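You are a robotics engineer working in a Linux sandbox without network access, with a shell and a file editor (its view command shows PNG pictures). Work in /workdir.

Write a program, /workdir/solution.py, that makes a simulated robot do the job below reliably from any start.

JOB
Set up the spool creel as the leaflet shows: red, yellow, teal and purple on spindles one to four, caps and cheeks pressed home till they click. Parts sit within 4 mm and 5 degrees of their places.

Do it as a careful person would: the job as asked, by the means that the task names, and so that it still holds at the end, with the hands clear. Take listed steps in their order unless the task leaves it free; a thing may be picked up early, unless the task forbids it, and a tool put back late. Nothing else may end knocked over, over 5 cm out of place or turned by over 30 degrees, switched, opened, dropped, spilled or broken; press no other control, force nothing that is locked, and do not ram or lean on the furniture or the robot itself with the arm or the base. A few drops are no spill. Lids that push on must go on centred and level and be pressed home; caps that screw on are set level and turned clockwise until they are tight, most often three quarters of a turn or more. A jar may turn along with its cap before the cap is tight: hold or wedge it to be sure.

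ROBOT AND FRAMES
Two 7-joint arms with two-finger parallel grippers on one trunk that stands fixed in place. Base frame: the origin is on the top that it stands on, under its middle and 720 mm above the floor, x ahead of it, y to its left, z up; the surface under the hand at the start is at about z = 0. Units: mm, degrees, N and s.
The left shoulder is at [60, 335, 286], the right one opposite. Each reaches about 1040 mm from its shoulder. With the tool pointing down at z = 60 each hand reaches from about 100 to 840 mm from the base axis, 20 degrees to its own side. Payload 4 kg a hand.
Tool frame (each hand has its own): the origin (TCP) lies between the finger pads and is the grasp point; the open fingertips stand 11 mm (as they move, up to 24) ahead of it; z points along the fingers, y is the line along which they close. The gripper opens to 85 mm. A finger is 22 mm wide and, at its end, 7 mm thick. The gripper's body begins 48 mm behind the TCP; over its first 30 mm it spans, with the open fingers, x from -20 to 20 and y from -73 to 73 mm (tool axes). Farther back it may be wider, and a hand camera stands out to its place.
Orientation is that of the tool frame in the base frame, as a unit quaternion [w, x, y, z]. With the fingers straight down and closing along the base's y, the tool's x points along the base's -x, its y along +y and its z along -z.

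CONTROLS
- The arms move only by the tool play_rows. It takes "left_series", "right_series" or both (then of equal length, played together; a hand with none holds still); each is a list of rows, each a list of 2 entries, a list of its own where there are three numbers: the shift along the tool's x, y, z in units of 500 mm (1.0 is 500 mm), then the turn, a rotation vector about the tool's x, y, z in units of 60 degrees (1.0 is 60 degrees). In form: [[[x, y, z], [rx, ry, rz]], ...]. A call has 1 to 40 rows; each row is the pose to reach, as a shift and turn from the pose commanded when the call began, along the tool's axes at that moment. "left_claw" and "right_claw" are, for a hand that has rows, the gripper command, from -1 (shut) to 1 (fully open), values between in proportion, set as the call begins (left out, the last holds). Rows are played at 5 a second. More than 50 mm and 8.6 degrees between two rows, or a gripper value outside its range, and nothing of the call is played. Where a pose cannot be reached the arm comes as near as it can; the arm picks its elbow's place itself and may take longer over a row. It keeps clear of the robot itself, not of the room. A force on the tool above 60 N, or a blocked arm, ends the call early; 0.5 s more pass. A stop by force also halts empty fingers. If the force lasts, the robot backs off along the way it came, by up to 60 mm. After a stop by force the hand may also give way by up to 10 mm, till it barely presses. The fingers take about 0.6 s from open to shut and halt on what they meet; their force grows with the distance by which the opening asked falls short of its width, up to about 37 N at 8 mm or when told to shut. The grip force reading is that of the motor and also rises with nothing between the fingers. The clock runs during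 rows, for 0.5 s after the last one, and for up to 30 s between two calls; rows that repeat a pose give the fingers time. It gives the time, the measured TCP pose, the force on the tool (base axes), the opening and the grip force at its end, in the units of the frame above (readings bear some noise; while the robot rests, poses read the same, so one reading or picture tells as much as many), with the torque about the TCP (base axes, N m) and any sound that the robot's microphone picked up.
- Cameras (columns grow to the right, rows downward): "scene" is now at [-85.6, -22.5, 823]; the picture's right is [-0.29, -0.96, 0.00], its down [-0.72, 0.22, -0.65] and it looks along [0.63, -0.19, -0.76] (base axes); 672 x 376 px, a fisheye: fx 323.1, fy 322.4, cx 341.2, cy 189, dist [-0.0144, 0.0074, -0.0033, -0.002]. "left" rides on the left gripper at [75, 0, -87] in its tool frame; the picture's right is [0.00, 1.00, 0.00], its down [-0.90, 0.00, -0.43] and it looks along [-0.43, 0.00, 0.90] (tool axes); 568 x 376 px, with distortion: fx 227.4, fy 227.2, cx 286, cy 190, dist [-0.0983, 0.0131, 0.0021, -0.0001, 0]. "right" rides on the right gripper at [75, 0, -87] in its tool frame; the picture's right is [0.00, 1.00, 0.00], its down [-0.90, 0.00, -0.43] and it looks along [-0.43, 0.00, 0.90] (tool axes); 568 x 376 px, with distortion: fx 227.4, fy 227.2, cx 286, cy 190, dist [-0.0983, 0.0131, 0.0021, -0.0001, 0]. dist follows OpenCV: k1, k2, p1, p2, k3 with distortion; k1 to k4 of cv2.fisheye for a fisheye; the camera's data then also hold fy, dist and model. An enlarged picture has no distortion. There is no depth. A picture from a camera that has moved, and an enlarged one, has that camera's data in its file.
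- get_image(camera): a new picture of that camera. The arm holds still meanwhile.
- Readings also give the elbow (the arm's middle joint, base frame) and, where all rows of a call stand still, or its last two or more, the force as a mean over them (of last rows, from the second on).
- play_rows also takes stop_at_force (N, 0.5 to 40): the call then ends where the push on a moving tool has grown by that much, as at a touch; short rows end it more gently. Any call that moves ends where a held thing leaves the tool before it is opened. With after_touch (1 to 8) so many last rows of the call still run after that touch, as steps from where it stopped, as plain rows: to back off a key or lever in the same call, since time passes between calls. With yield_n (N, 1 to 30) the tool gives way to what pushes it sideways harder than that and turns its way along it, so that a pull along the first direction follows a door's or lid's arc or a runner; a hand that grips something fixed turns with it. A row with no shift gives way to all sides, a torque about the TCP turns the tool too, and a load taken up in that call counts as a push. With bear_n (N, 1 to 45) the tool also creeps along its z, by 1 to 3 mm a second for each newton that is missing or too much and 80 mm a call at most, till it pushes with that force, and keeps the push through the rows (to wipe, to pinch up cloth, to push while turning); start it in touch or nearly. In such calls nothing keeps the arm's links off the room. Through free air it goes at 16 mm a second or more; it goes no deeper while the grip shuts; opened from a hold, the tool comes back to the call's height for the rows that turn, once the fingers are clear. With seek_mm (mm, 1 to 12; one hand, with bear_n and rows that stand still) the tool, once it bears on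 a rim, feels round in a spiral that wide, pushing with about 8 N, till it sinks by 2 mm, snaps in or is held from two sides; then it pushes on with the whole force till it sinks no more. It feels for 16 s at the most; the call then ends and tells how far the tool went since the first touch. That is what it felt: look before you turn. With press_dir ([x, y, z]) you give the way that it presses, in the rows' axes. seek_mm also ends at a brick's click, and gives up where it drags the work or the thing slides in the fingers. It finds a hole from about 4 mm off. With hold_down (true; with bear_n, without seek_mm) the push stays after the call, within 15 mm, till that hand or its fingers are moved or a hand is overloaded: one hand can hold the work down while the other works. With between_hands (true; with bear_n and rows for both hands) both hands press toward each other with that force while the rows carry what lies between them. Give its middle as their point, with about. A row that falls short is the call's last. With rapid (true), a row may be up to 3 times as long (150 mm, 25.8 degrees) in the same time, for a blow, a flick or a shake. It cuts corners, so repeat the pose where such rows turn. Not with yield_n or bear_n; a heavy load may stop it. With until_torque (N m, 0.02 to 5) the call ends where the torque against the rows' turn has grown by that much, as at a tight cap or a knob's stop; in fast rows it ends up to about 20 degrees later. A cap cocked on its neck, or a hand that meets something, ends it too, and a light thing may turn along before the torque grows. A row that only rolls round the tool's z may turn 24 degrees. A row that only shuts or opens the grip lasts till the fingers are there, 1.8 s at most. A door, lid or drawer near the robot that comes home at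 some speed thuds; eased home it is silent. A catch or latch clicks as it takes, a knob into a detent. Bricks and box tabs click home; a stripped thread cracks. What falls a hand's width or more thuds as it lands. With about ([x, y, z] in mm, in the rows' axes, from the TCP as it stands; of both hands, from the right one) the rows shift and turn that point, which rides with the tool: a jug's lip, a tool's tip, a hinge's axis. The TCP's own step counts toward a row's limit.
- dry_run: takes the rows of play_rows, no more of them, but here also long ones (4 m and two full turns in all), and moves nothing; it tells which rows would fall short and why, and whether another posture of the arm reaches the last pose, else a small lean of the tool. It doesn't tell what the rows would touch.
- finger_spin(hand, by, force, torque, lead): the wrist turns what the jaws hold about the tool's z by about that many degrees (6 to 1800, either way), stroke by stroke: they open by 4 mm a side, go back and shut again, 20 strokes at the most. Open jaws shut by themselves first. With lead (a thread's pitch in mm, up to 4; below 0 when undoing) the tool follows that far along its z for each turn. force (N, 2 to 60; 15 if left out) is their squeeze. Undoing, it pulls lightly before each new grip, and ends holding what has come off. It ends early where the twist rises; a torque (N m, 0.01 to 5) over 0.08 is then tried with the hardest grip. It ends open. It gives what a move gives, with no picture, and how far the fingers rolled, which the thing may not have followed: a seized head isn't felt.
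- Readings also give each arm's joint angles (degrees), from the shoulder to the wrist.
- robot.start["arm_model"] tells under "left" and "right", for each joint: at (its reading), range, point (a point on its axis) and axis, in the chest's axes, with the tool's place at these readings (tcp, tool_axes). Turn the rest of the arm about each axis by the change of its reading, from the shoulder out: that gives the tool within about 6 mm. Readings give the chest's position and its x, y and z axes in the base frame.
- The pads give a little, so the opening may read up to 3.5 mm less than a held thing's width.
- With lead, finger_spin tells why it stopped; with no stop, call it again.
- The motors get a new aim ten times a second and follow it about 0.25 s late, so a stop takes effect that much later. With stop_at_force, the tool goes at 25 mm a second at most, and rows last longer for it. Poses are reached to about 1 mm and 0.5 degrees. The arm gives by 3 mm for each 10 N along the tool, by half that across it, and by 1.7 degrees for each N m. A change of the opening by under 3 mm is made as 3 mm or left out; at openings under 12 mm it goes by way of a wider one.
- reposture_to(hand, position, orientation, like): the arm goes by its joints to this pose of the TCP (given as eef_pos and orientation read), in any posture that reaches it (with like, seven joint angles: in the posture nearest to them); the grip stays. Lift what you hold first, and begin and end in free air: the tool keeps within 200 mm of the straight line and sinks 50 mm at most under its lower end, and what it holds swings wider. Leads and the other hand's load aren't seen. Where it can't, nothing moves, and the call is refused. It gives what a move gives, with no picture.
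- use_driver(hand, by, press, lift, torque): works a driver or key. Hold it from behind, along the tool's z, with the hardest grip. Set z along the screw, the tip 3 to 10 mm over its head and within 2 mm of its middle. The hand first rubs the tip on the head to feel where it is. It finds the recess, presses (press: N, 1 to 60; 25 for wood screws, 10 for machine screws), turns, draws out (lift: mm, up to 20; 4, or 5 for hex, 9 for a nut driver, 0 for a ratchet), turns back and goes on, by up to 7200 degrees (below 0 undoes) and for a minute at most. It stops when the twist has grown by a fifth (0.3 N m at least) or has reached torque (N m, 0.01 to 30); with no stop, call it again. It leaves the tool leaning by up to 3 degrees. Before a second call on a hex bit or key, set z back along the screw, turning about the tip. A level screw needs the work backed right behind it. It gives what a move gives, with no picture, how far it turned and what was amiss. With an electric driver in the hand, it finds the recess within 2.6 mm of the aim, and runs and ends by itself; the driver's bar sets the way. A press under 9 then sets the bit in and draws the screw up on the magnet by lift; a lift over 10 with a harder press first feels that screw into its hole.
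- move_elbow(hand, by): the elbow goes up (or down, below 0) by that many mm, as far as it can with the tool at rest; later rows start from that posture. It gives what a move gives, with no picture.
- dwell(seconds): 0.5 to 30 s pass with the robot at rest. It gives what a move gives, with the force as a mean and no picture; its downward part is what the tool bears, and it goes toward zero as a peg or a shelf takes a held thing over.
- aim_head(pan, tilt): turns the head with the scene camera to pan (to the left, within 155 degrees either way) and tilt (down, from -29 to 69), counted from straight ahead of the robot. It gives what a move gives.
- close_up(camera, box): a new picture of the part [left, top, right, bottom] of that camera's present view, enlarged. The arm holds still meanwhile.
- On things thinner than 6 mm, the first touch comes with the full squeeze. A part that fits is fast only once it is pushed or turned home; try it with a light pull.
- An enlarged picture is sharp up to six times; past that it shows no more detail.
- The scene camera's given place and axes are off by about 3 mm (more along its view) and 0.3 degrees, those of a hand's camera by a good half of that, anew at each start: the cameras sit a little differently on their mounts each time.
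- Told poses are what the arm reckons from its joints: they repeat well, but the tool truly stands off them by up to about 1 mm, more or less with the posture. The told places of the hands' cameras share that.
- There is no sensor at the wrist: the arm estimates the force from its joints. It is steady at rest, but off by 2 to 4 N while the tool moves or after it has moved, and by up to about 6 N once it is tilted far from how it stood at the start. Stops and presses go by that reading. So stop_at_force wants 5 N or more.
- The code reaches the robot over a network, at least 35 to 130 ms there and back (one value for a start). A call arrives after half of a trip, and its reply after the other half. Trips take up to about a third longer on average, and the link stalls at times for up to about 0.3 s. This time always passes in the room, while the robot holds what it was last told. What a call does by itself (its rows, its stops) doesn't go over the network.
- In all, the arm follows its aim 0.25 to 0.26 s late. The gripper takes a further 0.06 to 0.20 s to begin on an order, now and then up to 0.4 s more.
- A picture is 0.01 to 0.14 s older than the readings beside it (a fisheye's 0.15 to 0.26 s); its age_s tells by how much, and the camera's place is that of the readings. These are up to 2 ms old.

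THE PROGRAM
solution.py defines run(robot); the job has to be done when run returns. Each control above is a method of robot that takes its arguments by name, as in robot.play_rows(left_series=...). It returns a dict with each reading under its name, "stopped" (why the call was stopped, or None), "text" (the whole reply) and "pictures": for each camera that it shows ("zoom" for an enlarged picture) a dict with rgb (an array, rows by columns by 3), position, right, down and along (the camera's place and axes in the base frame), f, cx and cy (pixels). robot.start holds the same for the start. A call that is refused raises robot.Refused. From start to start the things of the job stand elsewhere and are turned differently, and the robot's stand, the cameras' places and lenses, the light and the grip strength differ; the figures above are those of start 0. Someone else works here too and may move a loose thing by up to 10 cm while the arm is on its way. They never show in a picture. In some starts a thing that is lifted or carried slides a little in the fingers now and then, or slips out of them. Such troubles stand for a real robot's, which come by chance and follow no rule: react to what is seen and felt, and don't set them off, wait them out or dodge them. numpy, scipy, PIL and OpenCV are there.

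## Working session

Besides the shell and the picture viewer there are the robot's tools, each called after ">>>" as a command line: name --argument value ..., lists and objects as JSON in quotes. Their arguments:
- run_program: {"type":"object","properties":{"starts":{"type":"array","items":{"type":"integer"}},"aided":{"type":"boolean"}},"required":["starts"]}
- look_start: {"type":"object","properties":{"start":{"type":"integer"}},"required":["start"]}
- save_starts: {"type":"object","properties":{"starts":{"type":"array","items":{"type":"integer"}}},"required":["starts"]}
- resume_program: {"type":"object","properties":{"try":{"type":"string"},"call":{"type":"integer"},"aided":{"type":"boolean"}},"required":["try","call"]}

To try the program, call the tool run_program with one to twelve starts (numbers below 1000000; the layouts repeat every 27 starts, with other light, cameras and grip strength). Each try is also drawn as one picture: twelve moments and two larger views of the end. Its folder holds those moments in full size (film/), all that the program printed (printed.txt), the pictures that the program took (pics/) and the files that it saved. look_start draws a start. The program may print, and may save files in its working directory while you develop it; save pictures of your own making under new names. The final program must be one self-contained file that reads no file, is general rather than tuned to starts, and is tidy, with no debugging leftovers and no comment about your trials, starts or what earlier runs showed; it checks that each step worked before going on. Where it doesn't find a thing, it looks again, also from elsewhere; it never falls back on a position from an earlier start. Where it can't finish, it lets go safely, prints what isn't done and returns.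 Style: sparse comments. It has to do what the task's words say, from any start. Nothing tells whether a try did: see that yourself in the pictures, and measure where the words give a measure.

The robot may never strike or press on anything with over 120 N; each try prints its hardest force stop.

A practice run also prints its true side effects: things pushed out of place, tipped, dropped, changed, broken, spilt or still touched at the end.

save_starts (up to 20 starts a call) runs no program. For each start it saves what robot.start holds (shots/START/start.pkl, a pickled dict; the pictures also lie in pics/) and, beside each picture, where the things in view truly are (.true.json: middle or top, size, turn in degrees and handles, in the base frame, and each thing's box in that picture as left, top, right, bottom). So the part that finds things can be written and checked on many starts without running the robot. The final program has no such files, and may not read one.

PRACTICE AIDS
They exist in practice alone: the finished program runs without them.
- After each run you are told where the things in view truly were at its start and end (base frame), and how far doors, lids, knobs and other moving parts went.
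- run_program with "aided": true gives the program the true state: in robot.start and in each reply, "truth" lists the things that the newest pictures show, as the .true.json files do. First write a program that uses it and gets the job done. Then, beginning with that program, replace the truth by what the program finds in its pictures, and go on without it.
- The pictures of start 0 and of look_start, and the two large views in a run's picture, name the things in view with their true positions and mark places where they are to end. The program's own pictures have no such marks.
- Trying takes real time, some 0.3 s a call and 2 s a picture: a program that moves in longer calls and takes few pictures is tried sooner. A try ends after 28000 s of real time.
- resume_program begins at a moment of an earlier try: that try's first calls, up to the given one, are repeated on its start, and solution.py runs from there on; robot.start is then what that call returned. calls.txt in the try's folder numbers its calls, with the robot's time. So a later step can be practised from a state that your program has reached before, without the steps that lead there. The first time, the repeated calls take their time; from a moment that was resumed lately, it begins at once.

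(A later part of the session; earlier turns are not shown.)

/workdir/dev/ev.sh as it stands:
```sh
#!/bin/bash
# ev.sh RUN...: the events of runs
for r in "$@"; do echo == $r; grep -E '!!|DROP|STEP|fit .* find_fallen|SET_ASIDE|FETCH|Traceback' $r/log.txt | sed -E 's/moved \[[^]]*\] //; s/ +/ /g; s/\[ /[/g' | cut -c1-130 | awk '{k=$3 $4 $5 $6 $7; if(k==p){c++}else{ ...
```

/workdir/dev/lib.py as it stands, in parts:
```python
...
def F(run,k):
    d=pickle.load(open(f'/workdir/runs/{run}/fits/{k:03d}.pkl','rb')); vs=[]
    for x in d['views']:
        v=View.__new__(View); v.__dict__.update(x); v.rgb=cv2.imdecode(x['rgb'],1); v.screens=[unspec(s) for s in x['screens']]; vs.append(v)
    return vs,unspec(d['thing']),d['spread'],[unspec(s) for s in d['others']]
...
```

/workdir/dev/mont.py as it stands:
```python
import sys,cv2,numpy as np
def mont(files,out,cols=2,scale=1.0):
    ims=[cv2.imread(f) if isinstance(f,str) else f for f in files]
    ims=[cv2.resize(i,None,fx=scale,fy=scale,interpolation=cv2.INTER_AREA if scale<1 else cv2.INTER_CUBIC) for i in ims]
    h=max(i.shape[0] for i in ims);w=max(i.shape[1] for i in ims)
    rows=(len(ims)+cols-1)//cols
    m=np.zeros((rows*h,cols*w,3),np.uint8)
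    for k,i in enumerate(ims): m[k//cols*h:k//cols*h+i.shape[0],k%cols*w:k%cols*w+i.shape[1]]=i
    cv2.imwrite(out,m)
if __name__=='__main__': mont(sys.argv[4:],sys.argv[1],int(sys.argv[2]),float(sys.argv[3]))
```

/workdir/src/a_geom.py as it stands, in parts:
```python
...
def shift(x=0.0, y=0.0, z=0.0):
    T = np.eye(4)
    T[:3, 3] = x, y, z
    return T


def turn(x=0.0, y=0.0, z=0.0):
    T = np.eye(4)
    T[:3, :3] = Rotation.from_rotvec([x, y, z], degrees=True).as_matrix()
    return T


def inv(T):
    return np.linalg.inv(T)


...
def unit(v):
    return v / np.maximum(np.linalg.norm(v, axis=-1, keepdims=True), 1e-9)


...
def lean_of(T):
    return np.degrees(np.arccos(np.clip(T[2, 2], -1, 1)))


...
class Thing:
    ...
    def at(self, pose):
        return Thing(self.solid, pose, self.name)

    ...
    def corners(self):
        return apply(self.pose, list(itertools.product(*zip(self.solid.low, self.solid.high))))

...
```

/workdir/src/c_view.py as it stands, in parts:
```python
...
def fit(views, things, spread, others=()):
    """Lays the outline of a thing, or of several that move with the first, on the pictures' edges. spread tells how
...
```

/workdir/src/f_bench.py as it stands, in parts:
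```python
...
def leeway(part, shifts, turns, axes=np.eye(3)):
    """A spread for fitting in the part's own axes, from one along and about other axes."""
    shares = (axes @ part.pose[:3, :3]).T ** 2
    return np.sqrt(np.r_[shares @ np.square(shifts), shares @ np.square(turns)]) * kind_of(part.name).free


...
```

>>> run_program --starts '[31,32,33,34,35,36]' --aided true

```text
start 31: the program ran to its end; ended at 1910 s after 734 calls; force stops 0; side effects: none; picture: runs/026_start31/film.png
truly, at the start (base frame, mm): creel base middle [329.0, -173.0, 58.0], turned -85.0 degrees; felt brake washer middle [244.0, 212.0, 19.0], turned -90.0 degrees; red yarn spool middle [40.0, 141.0, 35.0], turned -80.0 degrees; felt brake washer middle [298.0, 212.0, 19.0], turned -90.0 degrees; yellow yarn spool middle [139.0, 10.0, 35.0], turned 58.0 degrees; felt brake washer middle [352.0, 212.0, 19.0], turned -90.0 degrees; teal yarn spool middle [408.0, 73.0, 35.0], turned 90.0 degrees; felt brake washer middle [406.0, 212.0, 19.0], turned -90.0 degrees; purple yarn spool middle [504.0, 365.0, 35.0], turned 157.0 degrees; tension bar middle [316.0, -478.0, 21.0], turned -94.0 degrees; tension bar middle [312.0, -533.0, 21.0], turned -94.0 degrees; reed middle [308.0, -589.0, 47.0], turned -4.0 degrees; stop cap middle [292.0, 42.0, 10.0], turned -87.0 degrees; stop cap middle [311.0, 117.0, 10.0], turned 161.0 degrees; stop cap middle [610.0, 96.0, 10.0], turned -29.0 degrees; stop cap middle [607.0, 150.0, 10.0], turned 179.0 degrees
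truly, at the end (base frame, mm): creel base middle [329.0, -173.0, 58.0], turned -85.0 degrees; felt brake washer middle [244.0, 212.0, 19.0], turned -90.0 degrees; red yarn spool middle [40.0, 141.0, 35.0], turned -80.0 degrees; felt brake washer middle [298.0, 212.0, 19.0], turned -90.0 degrees; yellow yarn spool middle [139.0, 10.0, 35.0], turned 58.0 degrees; felt brake washer middle [352.0, 212.0, 19.0], turned -90.0 degrees; teal yarn spool middle [408.0, 73.0, 35.0], turned 90.0 degrees; felt brake washer middle [406.0, 212.0, 19.0], turned -90.0 degrees; purple yarn spool middle [504.0, 365.0, 35.0], turned 157.0 degrees; tension bar middle [310.0, -175.0, 66.0], turned -175.0 degrees; tension bar middle [268.0, -178.0, 66.0], turned 5.0 degrees; reed middle [289.0, -176.0, 68.0], turned 95.0 degrees; stop cap middle [292.0, 42.0, 10.0], turned -87.0 degrees; stop cap middle [311.0, 117.0, 10.0], turned 161.0 degrees; stop cap middle [610.0, 96.0, 10.0], turned -29.0 degrees; stop cap middle [607.0, 150.0, 10.0], turned 179.0 degrees
The creel is set up.
sim 1910 s, 734 calls, cpu 240

start 32: the program ran to its end; ended at 754 s after 354 calls; force stops 0; side effects: none; picture: runs/026_start32/film.png
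truly, at the start (base frame, mm): creel base middle [203.0, -133.0, 58.0], turned -96.0 degrees; felt brake washer middle [244.0, 212.0, 19.0], turned -90.0 degrees; red yarn spool middle [287.0, 355.0, 35.0], turned -1.0 degrees; felt brake washer middle [298.0, 212.0, 19.0], turned -90.0 degrees; yellow yarn spool middle [98.0, 95.0, 35.0], turned -149.0 degrees; felt brake washer middle [352.0, 212.0, 19.0], turned -90.0 degrees; teal yarn spool middle [364.0, -87.0, 35.0], turned 108.0 degrees; felt brake washer middle [406.0, 212.0, 19.0], turned -90.0 degrees; purple yarn spool middle [112.0, 243.0, 35.0], turned -17.0 degrees; tension bar middle [255.0, -467.0, 21.0], turned -86.0 degrees; tension bar middle [259.0, -522.0, 21.0], turned -86.0 degrees; reed middle [263.0, -577.0, 47.0], turned 4.0 degrees; stop cap middle [179.0, 70.0, 10.0], turned -178.0 degrees; stop cap middle [294.0, 137.0, 10.0], turned -119.0 degrees; stop cap middle [306.0, 66.0, 10.0], turned -25.0 degrees; stop cap middle [157.0, 161.0, 10.0], turned 82.0 degrees
truly, at the end (base frame, mm): creel base middle [203.0, -133.0, 58.0], turned -96.0 degrees; felt brake washer middle [244.0, 212.0, 19.0], turned -90.0 degrees; red yarn spool middle [287.0, 355.0, 35.0], turned -1.0 degrees; felt brake washer middle [298.0, 212.0, 19.0], turned -90.0 degrees; yellow yarn spool middle [98.0, 95.0, 35.0], turned -149.0 degrees; felt brake washer middle [352.0, 212.0, 19.0], turned -90.0 degrees; teal yarn spool middle [364.0, -87.0, 35.0], turned 108.0 degrees; felt brake washer middle [406.0, 212.0, 19.0], turned -90.0 degrees; purple yarn spool middle [112.0, 243.0, 35.0], turned -17.0 degrees; tension bar middle [183.0, -131.0, 66.0], turned -6.0 degrees; tension bar middle [142.0,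 -128.0, 66.0], turned -6.0 degrees; reed middle [163.0, -131.0, 68.0], turned 84.0 degrees; stop cap middle [179.0, 70.0, 10.0], turned -178.0 degrees; stop cap middle [306.0, 66.0, 10.0], turned -25.0 degrees; stop cap middle [157.0, 161.0, 10.0], turned 82.0 degrees; slotted cheek middle [173.0, -30.0, 47.0], turned -96.0 degrees
The creel is set up.
sim 754 s, 354 calls, cpu 53

start 33: the program ran to its end; ended at 823 s after 299 calls; force stops 0; side effects: none; picture: runs/026_start33/film.png
truly, at the start (base frame, mm): creel base middle [352.0, 47.0, 58.0], turned -89.0 degrees; felt brake washer middle [244.0, 412.0, 19.0], turned -90.0 degrees; red yarn spool middle [80.0, 229.0, 35.0], turned 166.0 degrees; felt brake washer middle [298.0, 412.0, 19.0], turned -90.0 degrees; yellow yarn spool middle [167.0, 235.0, 35.0], turned -173.0 degrees; felt brake washer middle [352.0, 412.0, 19.0], turned -90.0 degrees; teal yarn spool middle [271.0, 582.0, 35.0], turned -128.0 degrees; felt brake washer middle [406.0, 412.0, 19.0], turned -90.0 degrees; purple yarn spool middle [311.0, 312.0, 35.0], turned 172.0 degrees; tension bar middle [278.0, -267.0, 21.0], turned -103.0 degrees; tension bar middle [266.0, -320.0, 21.0], turned -103.0 degrees; reed middle [253.0, -374.0, 47.0], turned -13.0 degrees; stop cap middle [125.0, 106.0, 10.0], turned -16.0 degrees; stop cap middle [455.0, 310.0, 10.0], turned 47.0 degrees; stop cap middle [180.0, 355.0, 10.0], turned -43.0 degrees; slotted cheek middle [230.0, -184.0, 43.0], turned -103.0 degrees
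truly, at the end (base frame, mm): creel base middle [352.0, 47.0, 58.0], turned -89.0 degrees; felt brake washer middle [244.0, 412.0, 19.0], turned -90.0 degrees; red yarn spool middle [80.0, 229.0, 35.0], turned 166.0 degrees; felt brake washer middle [298.0, 412.0, 19.0], turned -90.0 degrees; yellow yarn spool middle [167.0, 235.0, 35.0], turned -173.0 degrees; felt brake washer middle [352.0, 412.0, 19.0], turned -90.0 degrees; teal yarn spool middle [271.0, 582.0, 35.0], turned -128.0 degrees; felt brake washer middle [406.0, 412.0, 19.0], turned -90.0 degrees; purple yarn spool middle [311.0, 312.0, 35.0], turned 172.0 degrees; tension bar middle [278.0, -267.0, 21.0], turned -103.0 degrees; tension bar middle [265.0, -320.0, 21.0], turned -103.0 degrees; reed middle [253.0, -374.0, 47.0], turned -13.0 degrees; stop cap middle [125.0, 106.0, 10.0], turned -16.0 degrees; stop cap middle [455.0, 310.0, 10.0], turned 47.0 degrees; stop cap middle [180.0, 355.0, 10.0], turned -43.0 degrees; slotted cheek middle [176.0, -136.0, 36.0], turned -98.0 degrees
Stopped: no cheek is to be seen.
Not done: cheek, reed, bar, bar.
sim 823 s, 299 calls, cpu 130

start 34: the program ran to its end; ended at 418 s after 193 calls; force stops 0; side effects: none; picture: runs/026_start34/film.png
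truly, at the start (base frame, mm): creel base middle [288.0, -72.0, 58.0], turned -75.0 degrees; felt brake washer middle [200.0, 326.0, 19.0], turned -92.0 degrees; red yarn spool middle [397.0, 132.0, 35.0], turned 180.0 degrees; felt brake washer middle [254.0, 325.0, 19.0], turned -92.0 degrees; yellow yarn spool middle [91.0, 202.0, 35.0], turned 164.0 degrees; felt brake washer middle [308.0, 323.0, 19.0], turned -92.0 degrees; teal yarn spool middle [494.0, 195.0, 35.0], turned -115.0 degrees; felt brake washer middle [362.0, 321.0, 19.0], turned -92.0 degrees; purple yarn spool middle [371.0, 206.0, 35.0], turned -14.0 degrees; tension bar middle [268.0, -372.0, 21.0], turned -73.0 degrees; tension bar middle [284.0, -425.0, 21.0], turned -73.0 degrees; reed middle [301.0, -478.0, 47.0], turned 17.0 degrees; stop cap middle [244.0, 394.0, 18.0], turned -36.0 degrees; stop cap middle [230.0, 201.0, 10.0], turned -17.0 degrees; stop cap middle [218.0, 485.0, 10.0], turned 143.0 degrees; stop cap middle [273.0, 139.0, 10.0], turned 93.0 degrees
truly, at the end (base frame, mm): creel base middle [288.0, -72.0, 58.0], turned -75.0 degrees; felt brake washer middle [200.0, 326.0, 19.0], turned -92.0 degrees; red yarn spool middle [397.0, 132.0, 35.0], turned 180.0 degrees; felt brake washer middle [254.0, 325.0, 19.0], turned -92.0 degrees; yellow yarn spool middle [91.0, 202.0, 35.0], turned 164.0 degrees; felt brake washer middle [308.0, 323.0, 19.0], turned -92.0 degrees; teal yarn spool middle [494.0, 195.0, 35.0], turned -115.0 degrees; felt brake washer middle [362.0, 321.0, 19.0], turned -92.0 degrees; purple yarn spool middle [371.0, 206.0, 35.0], turned -14.0 degrees; tension bar middle [269.0, -77.0, 66.0], turned 15.0 degrees; tension bar middle [229.0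, -88.0, 66.0], turned -165.0 degrees; reed middle [250.0, -84.0, 68.0], turned 105.0 degrees; stop cap middle [244.0, 394.0, 18.0], turned -36.0 degrees; stop cap middle [230.0, 201.0, 10.0], turned -17.0 degrees; stop cap middle [218.0, 485.0, 10.0], turned 143.0 degrees; stop cap middle [273.0, 139.0, 10.0], turned 93.0 degrees
The creel is set up.
sim 418 s, 193 calls, cpu 20

start 35: the program ran to its end; ended at 496 s after 216 calls; force stops 0; side effects: none; picture: runs/026_start35/film.png
truly, at the start (base frame, mm): creel base middle [330.0, -175.0, 58.0], turned -99.0 degrees; felt brake washer middle [244.0, 212.0, 19.0], turned -90.0 degrees; red yarn spool middle [162.0, -164.0, 35.0], turned -97.0 degrees; felt brake washer middle [298.0, 212.0, 19.0], turned -90.0 degrees; yellow yarn spool middle [69.0, 151.0, 35.0], turned 91.0 degrees; felt brake washer middle [352.0, 212.0, 19.0], turned -90.0 degrees; teal yarn spool middle [316.0, 125.0, 35.0], turned 65.0 degrees; felt brake washer middle [406.0, 212.0, 19.0], turned -90.0 degrees; purple yarn spool middle [444.0, 41.0, 35.0], turned -177.0 degrees; tension bar middle [267.0, -485.0, 21.0], turned -88.0 degrees; tension bar middle [269.0, -540.0, 21.0], turned -88.0 degrees; reed middle [271.0, -596.0, 47.0], turned 2.0 degrees; stop cap middle [134.0, 225.0, 10.0], turned 3.0 degrees; stop cap middle [457.0, 137.0, 10.0], turned -179.0 degrees; stop cap middle [584.0, 125.0, 10.0], turned -82.0 degrees; stop cap middle [453.0, 313.0, 10.0], turned -17.0 degrees
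truly, at the end (base frame, mm): creel base middle [330.0, -175.0, 58.0], turned -99.0 degrees; felt brake washer middle [244.0, 212.0, 19.0], turned -90.0 degrees; red yarn spool middle [162.0, -164.0, 35.0], turned -97.0 degrees; felt brake washer middle [298.0, 212.0, 19.0], turned -90.0 degrees; yellow yarn spool middle [69.0, 151.0, 35.0], turned 91.0 degrees; felt brake washer middle [352.0, 212.0, 19.0], turned -90.0 degrees; teal yarn spool middle [316.0, 125.0, 35.0], turned 65.0 degrees; felt brake washer middle [406.0, 212.0, 19.0], turned -90.0 degrees; purple yarn spool middle [444.0, 41.0, 35.0], turned -177.0 degrees; tension bar middle [311.0, -172.0, 66.0], turned 172.0 degrees; tension bar middle [269.0, -167.0, 66.0], turned 171.0 degrees; reed middle [290.0, -170.0, 68.0], turned 81.0 degrees; stop cap middle [134.0, 225.0, 10.0], turned 3.0 degrees; stop cap middle [457.0, 137.0, 10.0], turned -179.0 degrees; stop cap middle [584.0, 125.0, 10.0], turned -82.0 degrees; stop cap middle [453.0, 313.0, 10.0], turned -17.0 degrees
The creel is set up.
sim 496 s, 216 calls, cpu 30

start 36: the program ran to its end; ended at 598 s after 258 calls; force stops 0; side effects: none; picture: runs/026_start36/film.png
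truly, at the start (base frame, mm): creel base middle [342.0, -174.0, 58.0], turned -82.0 degrees; felt brake washer middle [244.0, 212.0, 19.0], turned -90.0 degrees; red yarn spool middle [112.0, 208.0, 35.0], turned 55.0 degrees; felt brake washer middle [298.0, 212.0, 19.0], turned -90.0 degrees; yellow yarn spool middle [314.0, 130.0, 35.0], turned -116.0 degrees; felt brake washer middle [352.0, 212.0, 19.0], turned -90.0 degrees; teal yarn spool middle [454.0, 109.0, 35.0], turned -171.0 degrees; felt brake washer middle [406.0, 212.0, 19.0], turned -90.0 degrees; purple yarn spool middle [240.0, 37.0, 35.0], turned 29.0 degrees; tension bar middle [259.0, -470.0, 21.0], turned -102.0 degrees; tension bar middle [247.0, -523.0, 21.0], turned -102.0 degrees; reed middle [235.0, -578.0, 47.0], turned -12.0 degrees; stop cap middle [200.0, 121.0, 10.0], turned -10.0 degrees; stop cap middle [280.0, 377.0, 10.0], turned 117.0 degrees; stop cap middle [553.0, 259.0, 10.0], turned 126.0 degrees; stop cap middle [387.0, 64.0, 10.0], turned 134.0 degrees
truly, at the end (base frame, mm): creel base middle [342.0, -174.0, 58.0], turned -82.0 degrees; felt brake washer middle [244.0, 212.0, 19.0], turned -90.0 degrees; red yarn spool middle [112.0, 208.0, 35.0], turned 55.0 degrees; felt brake washer middle [298.0, 212.0, 19.0], turned -90.0 degrees; yellow yarn spool middle [314.0, 130.0, 35.0], turned -116.0 degrees; felt brake washer middle [352.0, 212.0, 19.0], turned -90.0 degrees; teal yarn spool middle [454.0, 109.0, 35.0], turned -171.0 degrees; felt brake washer middle [406.0, 212.0, 19.0], turned -90.0 degrees; purple yarn spool middle [240.0, 37.0, 35.0], turned 29.0 degrees; tension bar middle [322.0, -176.0, 66.0], turned -172.0 degrees; tension bar middle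 [281.0, -183.0, 66.0], turned 8.0 degrees; reed middle [302.0, -180.0, 68.0], turned 98.0 degrees; stop cap middle [280.0, 377.0, 10.0], turned 117.0 degrees; stop cap middle [553.0, 259.0, 10.0], turned 126.0 degrees; stop cap middle [387.0, 64.0, 10.0], turned 134.0 degrees; slotted cheek middle [289.0, -81.0, 47.0], turned -82.0 degrees
The creel is set up.
sim 598 s, 258 calls, cpu 43
```

```bash
cd /workdir && N=36 dev/ev.sh runs/026_start3{1,2,3,4,5,6}
```

```text
== runs/026_start31
 0.0 #0 STEP cheek 
 100.3 #42 DROP cheek [291. -204.39 173.29]
 103.7 #44 !! aim Lost the cheek was dropped
 184.5 #73 fit 25 find_fallen cheek share 0.50 at [240.19 -178.28 16.83] 89.3 err 
 230.6 #87 FETCH cheek right 
 313.6 #146 !! insert Awkward the cheek doesn't find its way in
 315.6 #147 SET_ASIDE right 
 331.7 #152 FETCH cheek left 
 391.7 #184 STEP cheek 
 596.0 #260 fit 50 find_fallen cheek share 0.60 at [239.45 -179.49 15.48] 88.4 err 
 896.2 #369 fit 57 find_fallen cheek share 0.64 at [238.49 -178.37 12.93] 89.7 err 
1184.1 #466 !! find_fallen Awkward the arm finds no free way
1581.0 #596 fit 69 find_fallen cheek share 0.86 at [236.28 -178.48 26.16] 89.6 err 
1581.0 #596 FETCH cheek left 
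1608.0 #607 SET_ASIDE left 
1623.3 #612 !! take Hiccup the cheek had to be laid another way
1623.3 #612 FETCH cheek left 
1623.3 #612 !! fetch Awkward the arm finds no free way
1623.3 #612 FETCH cheek left 
1623.3 #612 !! fetch Awkward the arm finds no free way
1623.3 #612 FETCH cheek left 
1636.5 #617 !! fetch Lost the cheek doesn't show clearly
1664.0 #628 fit 88 find_fallen cheek share 0.85 at [106.94 -145.22 5.34] 85.0 err 
1664.0 #628 FETCH cheek right 
1681.2 #637 !! aim Awkward the arm finds no free way
1681.2 #637 SET_ASIDE right 
1717.9 #645 FETCH cheek right 
== runs/026_start32
 0.0 #0 STEP cheek 
 103.9 #41 DROP cheek [185.59 -402.2 137.72]
 107.0 #43 !! aim Lost the cheek was dropped
 119.5 #47 fit 33 find_fallen cheek share 0.86 at [184.79 -402.01 19.77] 4.7 err 
 119.5 #47 FETCH cheek right 
 327.2 #148 STEP bar 
 347.7 #158 DROP bar [255.04 -466.87 89.8 ]
 351.3 #160 !! aim Lost the bar was dropped
 364.4 #165 fit 103 find_fallen bar share 0.94 at [255.28 -468.52 20.86] 4.3 err [0.28 -0.52 -0.14]
 364.4 #165 FETCH bar right 
 411.1 #186 STEP bar 
 455.0 #200 DROP bar [117.06 -145.07 182.96]
 458.1 #202 !! aim Lost the bar was dropped
 498.4 #218 fit 133 find_fallen bar share 0.73 at [34.28 -159.65 7.92] 85.3 err [0.28 -16.65 -0.08]
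 498.4 #218 FETCH bar left 
 517.7 #227 !! fetch Hiccup there is no room for the fingers at the bar
 517.7 #227 FETCH bar left 
 567.1 #253 !! attempt Hiccup the bar doesn't sit in its place
 567.1 #253 FETCH bar left 
 651.5 #311 !! insert Awkward the bar doesn't find its way in
 653.0 #312 SET_ASIDE left 
 670.5 #318 FETCH bar left 
 681.1 #323 !! fetch Lost the bar doesn't show clearly
 697.4 #328 fit 178 find_fallen bar share 0.89 at [520.75 265.39 8.35] 90.7 err [1.75 1.39 0.35]
 697.4 #328 FETCH bar left 
== runs/026_start33
 0.0 #0 STEP cheek 
 114.4 #44 DROP cheek [261.78 -148.84 175.4 ]
 117.6 #46 !! aim Lost the cheek was dropped
 233.6 #88 FETCH cheek right 
 282.1 #115 STEP cheek 
 389.0 #153 !! find_fallen Awkward the arm finds no free way
== runs/026_start34
 150.9 #69 STEP cheek 
 170.7 #79 DROP cheek [292.34 -292.01 170.89]
 173.9 #81 !! aim Lost the cheek was dropped
 196.1 #88 fit 35 find_fallen cheek share 0.84 at [292.67 -291.13 20.16] 16.8 err 
 196.1 #88 FETCH cheek left 
== runs/026_start35
 0.0 #0 STEP cheek 
 97.4 #42 DROP cheek [198.57 -418.7 129.12]
 100.6 #44 !! aim Lost the cheek was dropped
 112.6 #49 fit 31 find_fallen cheek share 0.85 at [199.17 -418.86 19.79] 2.2 err 
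 112.6 #49 FETCH cheek right 
 303.1 #138 STEP bar 
 323.6 #148 DROP bar [267.99 -486.39 125. ]
 326.8 #150 !! aim Lost the bar was dropped
 343.5 #155 fit 91 find_fallen bar share 0.55 at [261.54 -515.89 10.96] -0.2 err [0.54 -0.89 -10.04]
 343.5 #155 fit 92 find_fallen bar share 0.66 at [260.34 -516.46 20.59] -0.3 err [-0.66 -1.46 -0.41]
 343.5 #155 FETCH bar right 
 358.5 #159 !! fetch Hiccup there is no room for the fingers at the bar
 359.6 #160 FETCH bar right 
 380.7 #166 !! fetch Hiccup there is no room for the fingers at the bar
 381.9 #167 FETCH bar right 
== runs/026_start36
 0.0 #0 STEP cheek 
 112.0 #43 DROP cheek [295.71 -295.93 169.9 ]
 115.3 #45 !! aim Lost the cheek was dropped
 125.6 #49 fit 22 find_fallen cheek share 0.83 at [208.1 -176.07 4.98] 98.7 err [-1.29 -0.48 -1.02]
 125.6 #49 FETCH cheek left 
 156.2 #64 SET_ASIDE left 
 178.8 #72 !! take Hiccup the cheek had to be laid another way
 178.8 #72 FETCH cheek left 
 232.9 #101 STEP cheek 
 264.1 #114 DROP cheek [315.46 -411.16 118.83]
 267.4 #116 !! aim Lost the cheek was dropped
 281.9 #121 fit 47 find_fallen cheek share 0.84 at [315.77 -411.9 20.36] -12.4 err [26.77 -330.9 -3.99]
 281.9 #121 FETCH cheek right 
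 400.2 #175 STEP bar 
 421.0 #185 DROP bar [353.23 -320.56 149.62]
 424.2 #187 !! aim Lost the bar was dropped
 440.5 #191 fit 74 find_fallen bar share 0.84 at [351.26 -305.91 31.35] 58.0 err [2.26 6.09 1.35]
 440.5 #191 FETCH bar right 
 487.7 #214 STEP bar 
 516.5 #225 DROP bar [245.64 -524.02 76.11]
 519.8 #227 !! aim Lost the bar was dropped
 539.2 #233 fit 128 find_fallen bar share 0.73 at [244. -523.07 20.99] -12.6 err [-1. -0.07 -0.01]
 539.2 #233 FETCH bar right 
```

```bash
cd /workdir && python3 dev/mont.py pics/m.png 3 0.9 runs/026_start31/fits/025.jpg runs/026_start31/fits/050.jpg runs/026_start31/fits/069.jpg runs/026_start32/fits/133.jpg runs/026_start33/film/11*.png runs/026_start35/fits/092.jpg; grep -E ' fit ' runs/026_start33/log.txt | grep ranked | cut -c1-170 | head -20;  grep -E ' fit ' runs/026_start31/log.txt | grep -E 'ranked|find_fallen' | cut -c1-170 | head -20
```

```text
 119.0 #48   fit 20 ranked cheek share 0.81 moved [-0.66  2.47 -0.16  1.3   2.73  3.95] at [ 346.9  -217.92   18.84] 160.0 err [170.09 -81.04   5.46]
 142.9 #55   fit 21 ranked cheek share 0.82 moved [-0.24  0.33  0.06 -0.   -0.   -0.01] at [ 336.44 -212.5    19.56] -13.1 err [160.44 -76.5    6.21]
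 142.9 #55   fit 22 ranked cheek share 0.84 moved [ 3.59 -0.86  1.57 -1.66 -5.06 -0.01] at [ 339.9  -214.52   21.07] -13.0 err [162.1  -77.43   7.63]
 158.6 #61   fit 23 ranked cheek share 0.85 moved [ 0.98  1.1   0.1  -0.    0.    4.86] at [ 282.11 -199.93   19.1 ] 166.9 err [106.11 -63.93   5.75]
 158.6 #61   fit 24 ranked cheek share 0.86 moved [0.94 1.61 1.25 0.5  0.62 4.78] at [ 281.99 -200.43   20.25] 166.8 err [105.8  -64.17   6.9 ]
 188.7 #72   fit 25 ranked cheek share 0.90 moved [ 4.57  2.61  0.12 -0.    0.   -0.79] at [ 336.13 -209.13   19.12] 167.2 err [160.13 -73.13   5.77]
 188.7 #72   fit 26 ranked cheek share 0.92 moved [ 4.81  1.01  0.15 -1.83 -0.25 -1.13] at [ 336.22 -207.52   19.15] 166.9 err [160.16 -72.25   5.79]
 188.7 #72   fit 27 ranked cheek share 0.86 moved [-1.03  3.21  0.08  0.   -0.   -0.01] at [ 336.32 -209.51   19.58] -13.1 err [160.32 -73.51   6.23]
 188.7 #72   fit 28 ranked cheek share 0.88 moved [-1.19  4.49 -0.77  1.19 -0.25 -0.17] at [ 336.45 -208.23   18.73] -13.2 err [160.25 -72.66   5.37]
 198.1 #76   fit 29 ranked cheek share 0.86 moved [-0.56  2.07 -0.11 -0.   -0.   -0.48] at [ 336.52 -210.73   19.39] -13.5 err [160.52 -74.73   6.04]
 198.1 #76   fit 30 ranked cheek share 0.94 moved [-1.86 -0.79 -1.57 -1.74  0.58 -1.25] at [ 334.61 -213.22   17.93] -14.3 err [158.99 -76.6    4.57]
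 233.6 #88   fit 31 ranked cheek share 0.93 moved [-0.4   3.07  0.01 -0.   -0.   -0.71] at [ 336.9  -209.79   19.51] -13.7 err [160.9  -73.79   6.16]
 233.6 #88   fit 32 ranked cheek share 0.92 moved [-0.25  2.53  1.17 -1.68 -0.07 -0.42] at [ 336.93 -210.35   20.67] -13.5 err [161.05 -73.7    7.31]
 296.8 #120   fit 40 ranked cheek share 0.86 moved [-1.13 -3.07 -0.86  0.    0.    2.28] at [306.93 139.73  36.14] 2.3 err [130.93 275.73  22.79]
 296.8 #120   fit 41 ranked cheek share 0.88 moved [  0.32   0.32 -10.52   0.41   0.25   1.38] at [308.38 143.12  26.48] 1.4 err [132.49 278.96  13.13]
 444.3 #174   fit 42 ranked cheek share 0.91 moved [-4.22 -0.03 -5.93  0.19 -3.14  1.09] at [313.15 145.43  31.07] 1.1 err [135.91 281.34  17.69]
 485.6 #187   fit 43 ranked cheek share 0.85 moved [-0.64 -6.3  -1.05 -0.   -0.   -0.17] at [308.63 146.42  35.95] -0.2 err 
 485.6 #187   fit 44 ranked cheek share 0.91 moved [ 0.02 -8.75 -9.09 -1.31 -0.33  1.44] at [309.29 143.97  27.91] 1.4 err 
 106.8 #46   fit 21 ranked cheek share 0.82 moved [ 1.49 -0.32 -4.49 -0.   -3.31  0.  ] at [ 240.3  -181.01    6.32] 87.3 err 
 106.8 #46   fit 22 ranked cheek share 0.91 moved [  0.99  -7.46  -1.26 -16.62  -3.4    9.23] at [ 237.03 -181.17   13.46] 86.0 err 
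 174.5 #71   fit 23 ranked cheek share 0.85 moved [ 1.63 -0.47  0.67  0.    0.19 -0.  ] at [ 242.68 -177.7     6.47] 89.8 err 
 174.5 #71   fit 24 ranked cheek share 0.95 moved [  1.96  -9.46   3.02 -11.79  -0.46  -4.27] at [ 240.32 -177.37   15.46] 90.9 err 
 184.5 #73   fit 25 find_fallen cheek share 0.50 moved [-0.19 -0.19 -0.24  0.22  0.16 -0.  ] at [ 240.19 -178.28   16.83] 89.3 err 
 206.9 #82   fit 26 ranked cheek share 0.82 moved [ -7.95  -3.62  -1.54   2.07  -1.75 -13.45] at [ 329.67 -417.29   27.62] -94.5 err 
 206.9 #82   fit 27 ranked cheek share 0.83 moved [-10.21  -1.73  -0.69   2.77  -2.41 -14.01] at [ 330.76 -415.13   37.73] -93.9 err 
 405.4 #189   fit 43 ranked cheek share 0.85 moved [ 2.29 -0.17 -4.96  0.04  2.97 -0.66] at [275.61 -78.95  32.04] 5.3 err 
 405.4 #189   fit 44 ranked cheek share 0.84 moved [-1.88 -2.8  -1.33 -5.12  1.44  8.4 ] at [ 238.95 -180.5     8.8 ] 88.2 err 
 552.5 #246   fit 45 ranked cheek share 0.81 moved [-5.89 11.21  1.94 13.01 -1.11  0.  ] at [428.79 248.12  14.94] 89.9 err 
 590.0 #258   fit 46 ranked cheek share 0.84 moved [ 3.94 -0.73 -0.56  0.    0.   -0.87] at [279.45 -79.92  36.44] 5.1 err 
 590.0 #258   fit 47 ranked cheek share 0.86 moved [ 3.22  0.9  -5.94  0.52  0.46 -0.61] at [278.56 -78.38  31.06] 5.4 err 
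 590.0 #258   fit 48 ranked cheek share 0.86 moved [-0.44 -0.4  -3.23  0.    0.13  0.  ] at [ 235.24 -178.42    6.4 ] 89.9 err 
 590.0 #258   fit 49 ranked cheek share 0.84 moved [-0.13 -2.06 -3.85  4.25 -0.01  1.36] at [ 235.86 -178.11    8.06] 90.1 err 
 596.0 #260   fit 50 find_fallen cheek share 0.60 moved [-0.22 -0.12 -0.01 -0.08  0.24 -0.16] at [ 239.45 -179.49   15.48] 88.4 err 
 647.3 #277   fit 51 ranked cheek share 0.86 moved [-6.11 -3.83 -9.48 -0.1   0.29  5.25] at [278.39 -77.92  27.52] 5.3 err 
 665.6 #284   fit 52 ranked cheek share 0.87 moved [ -2.4   -8.17   2.65 -15.78   3.    12.18] at [ 241.94 -182.39   14.17] 85.3 err 
 678.0 #288   fit 53 ranked cheek share 0.85 moved [-1.6   1.03 -1.93 -4.21 -2.73  0.16] at [ 363.85 -412.83   17.57] -4.0 err 
 882.6 #366   fit 54 ranked cheek share 0.87 moved [  4.66   2.35 -10.08   0.55  -0.78  -1.3 ] at [279.1  -77.29  26.92] 4.7 err 
 882.6 #366   fit 55 ranked cheek share 0.84 moved [ 0.18 -0.48 -1.94  0.   -0.13  0.  ] at [ 235.95 -177.86    6.48] 90.1 err 
```

View /workdir/pics/m.png

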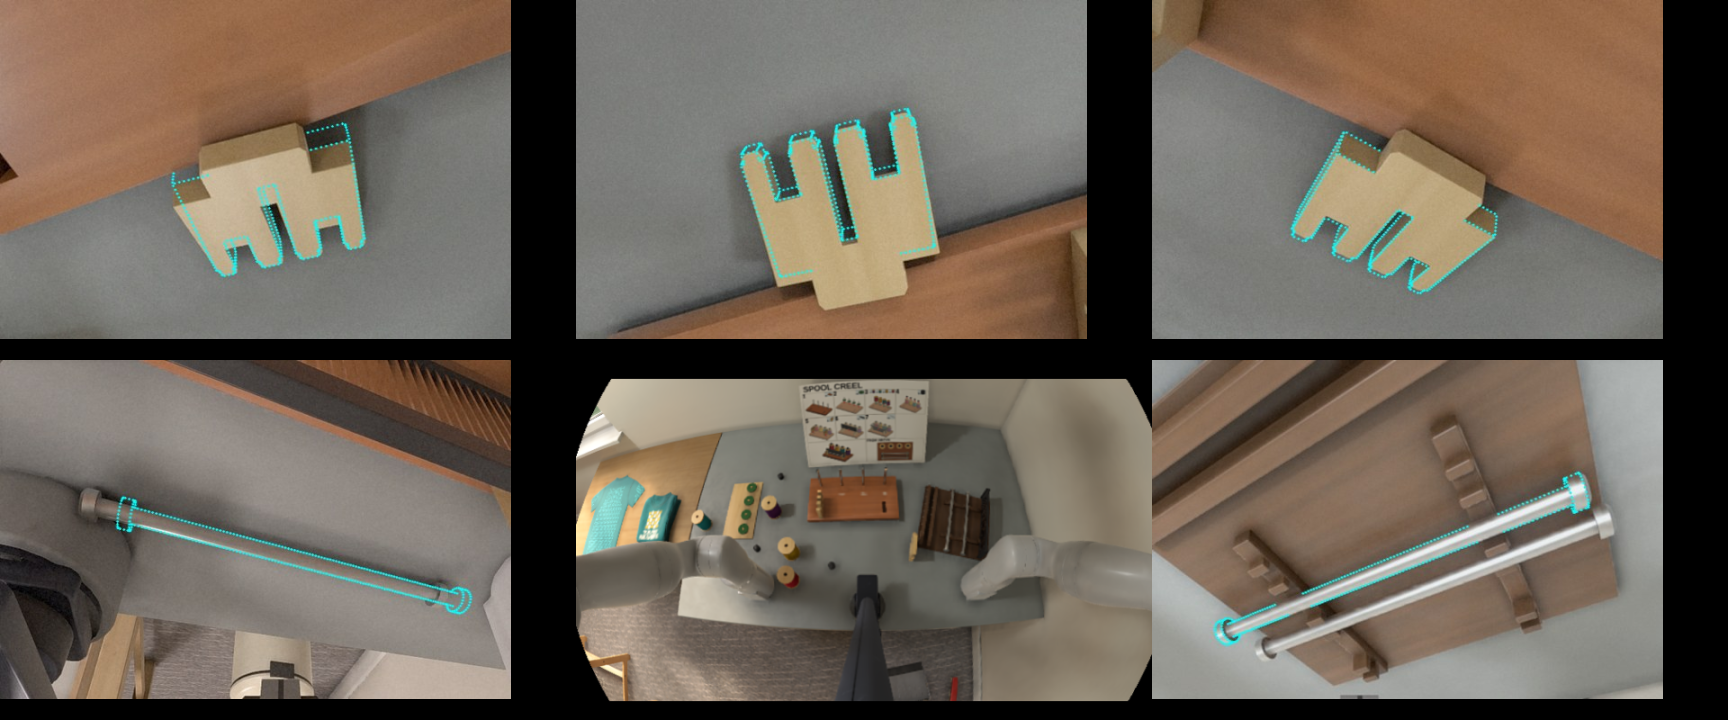

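```bash
cd /workdir && grep -E '#(61[0-2]|63[67]|46[56]) ' runs/026_start31/log.txt | grep -vE 'pick .*none|RECOVER|TAKE' | cut -c1-170 | tail -22; python3 - <<'E'
import cv2,glob
im=cv2.imread(sorted(glob.glob('/workdir/runs/026_start33/film/11*'))[0]); print(im.shape)
cv2.imwrite('/workdir/pics/m.png',cv2.resize(im[140:230,330:450],None,fx=5,fy=5,interpolation=cv2.INTER_CUBIC))
E
```

```text
1184.1 #465    repo r swing 0 {} [ 84.7   9.8 285.4] q [ 75  13  -2  97 -11  80 -43] F [-0.2 -0.4 -0.8] gap 19.3 0.1  
1184.1 #466 take_stock 0.2s red0.72@39,140,0 yel0.64@138,9,0 cap0.74@608,95,0 cap0.75@606,149,0 cap0.48@763,-192,0 was0.84@403,211,15 was0.85@349,212,16 was0.85@296,212,1
1184.1 #466 FIND_FALLEN right  cheek 
1184.1 #466   fit 60 ranked cheek share 0.82 moved [-2.3  20.82 -2.37 -0.01  0.52 -3.05] at [-160.26   80.84   10.63] -3.0 err 
1184.1 #466 !! find_fallen Awkward the arm finds no free way
1619.8 #610    play l set_aside 10 {'stop_at_force': 7} [ 132.3 -159.9   19.2] q [ 73  48 -14  95  16  40  86] F [-0.7 -0.4  0.3] gap 72.0 41.1  STOP
1621.2 #611    play l let_go 3 {'left_claw': 0.86} [ 132.3 -160.    19.2] q [ 73  48 -14  95  16  40  86] F [-0.6 -0.9 -0.4] gap 79.2 0.1  
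1623.3 #612    play l rise 8 {} [ 132.1 -160.   152.2] q [ 70  36 -19  89  13  58  88] F [-1.  -1.6  0.3] gap 79.2 0.1  
1623.3 #612 !! take Hiccup the cheek had to be laid another way
1623.3 #612 pick 0.1s (np.float64(28.8), 'left', [144.0, 67.0, 75.0, 90.0, -21.0, 59.0, 102.0], 'spin', 0, 'tilt', 45, 'w', 72)
1623.3 #612 FETCH cheek left   
1623.3 #612 !! fetch Awkward the arm finds no free way
1623.3 #612 pick 0.1s (np.float64(29.9), 'left', [144.0, 67.0, 75.0, 90.0, -21.0, 59.0, -78.0], 'spin', 180, 'tilt', 45, 'w', 72)
1623.3 #612 FETCH cheek left   
1623.3 #612 !! fetch Awkward the arm finds no free way
1623.3 #612 pick 0.1s (np.float64(34.4), 'left', [77.0, 58.0, -60.0, 90.0, 76.0, 105.0, 28.0], 'spin', 0, 'tilt', 45, 'w', 72)
1623.3 #612 FETCH cheek left   
1679.0 #636    play r fetch 2 {'stop_at_force': 20} [  64.1 -141.2   29.4] q [137  49   2 135  41  41  -2] F [ 1.4  1.5 -2.6] gap 72.0 41.0  
1681.2 #637    play r fetch 8 {} [  63.2 -141.   156.9] q [133  26  -3 132  31  64  14] F [ 0.1  1.9 -1.8] gap 72.0 40.7  
1681.2 #637 AIM right 
1681.2 #637 !! aim Awkward the arm finds no free way
1681.2 #637 SET_ASIDE right 
(400, 640, 3)
```

View /workdir/pics/m.png

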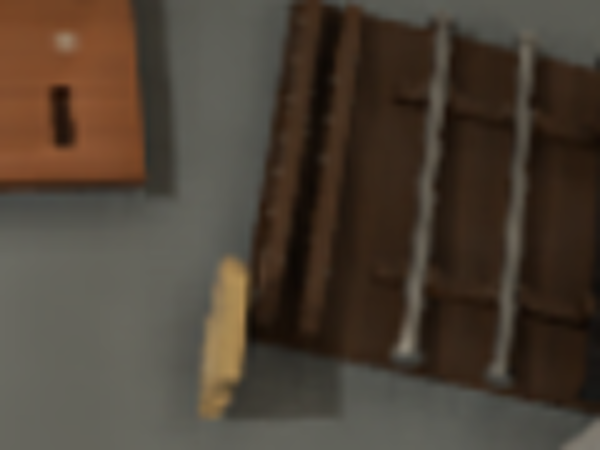

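```bash
cd /workdir && cat > /tmp/t4.py <<'E'
from lib import *
run='026_start31'
for k1,k2 in ((24,25),(49,50)):
    v1,th,sp,ot=F(run,k1); v2,th2,_,_=F(run,k2)
    for name,part,views in (('one',th,v1),('two',th2,v1+v2)):
      for tt in (6,12):
        p=part; out=[]
        for i in range(4):
            pose,s=fit(views,p,leeway(p,(5,5,4+tt/3),(tt,tt,6)),ot); p=p.at(pose); out.append('%.2f z%.0f lean%.0f'%(s,pose[2,3],lean_of(pose)))
        print(k1,name,tt,out)
    base=th
    for T in (turn(x=20),turn(x=-20),turn(z=20),turn(z=-20)):
        m=shift(*base.solid.middle); p=base.at(base.pose@m@T@inv(m)); up=-p.corners()[:,2].min(); ray=unit(v1[0].eye-p.middle); p=p.at(shift(*ray*up/ray[2])@p.pose)
        pose,s=fit(v1,p,leeway(p,(5,5,4),(6,6,6)),ot); pose2,s2=fit(v1+v2,p.at(pose),leeway(p,(5,5,4),(6,6,6)),ot); print('   ',s.round(2),s2.round(2),pose2[2,3].round(),lean_of(pose2).round())
vs,th,sp,ot=F('026_start32',132); print(len(vs),sp)
for sx in (4,10,16):
    pose,s=fit(vs,th,[sx,4,.7,0,1,3],ot); print(sx,pose[:3,3],s)
E
dev/py /tmp/t4.py
```

```text
24 one 6 ['0.96 z18 lean102', '0.96 z21 lean105', '0.97 z21 lean106', '0.97 z22 lean106']
24 one 12 ['0.96 z20 lean104', '0.97 z21 lean106', '0.97 z22 lean107', '0.97 z22 lean107']
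24 two 6 ['0.92 z28 lean113', '0.93 z28 lean113', '0.93 z28 lean113', '0.93 z28 lean113']
24 two 12 ['0.93 z28 lean113', '0.93 z28 lean113', '0.93 z28 lean113', '0.93 z28 lean113']
    0.85 0.68 10.0 92.0
    0.97 0.93 28.0 113.0
    0.96 0.93 28.0 113.0
    0.95 0.92 28.0 113.0
49 one 6 ['0.88 z10 lean88', '0.86 z11 lean89', '0.88 z17 lean100', '0.97 z25 lean113']
49 one 12 ['0.96 z25 lean113', '0.96 z26 lean113', '0.97 z26 lean113', '0.97 z26 lean113']
49 two 6 ['0.89 z28 lean112', '0.89 z28 lean113', '0.89 z28 lean113', '0.89 z28 lean113']
49 two 12 ['0.89 z28 lean112', '0.89 z28 lean113', '0.89 z28 lean113', '0.89 z28 lean113']
    0.85 0.68 13.0 95.0
    0.97 0.89 28.0 113.0
    0.9 0.88 28.0 112.0
    0.97 0.89 28.0 113.0
2 [4.  4.  0.7 0.  0.  6. ]
4 [  34.24 -159.76    7.91] 0.7566539923954373
10 [  33.78 -165.78    7.95] 0.7387218045112782
16 [  35.77 -141.79    7.95] 0.9153543307086615
```

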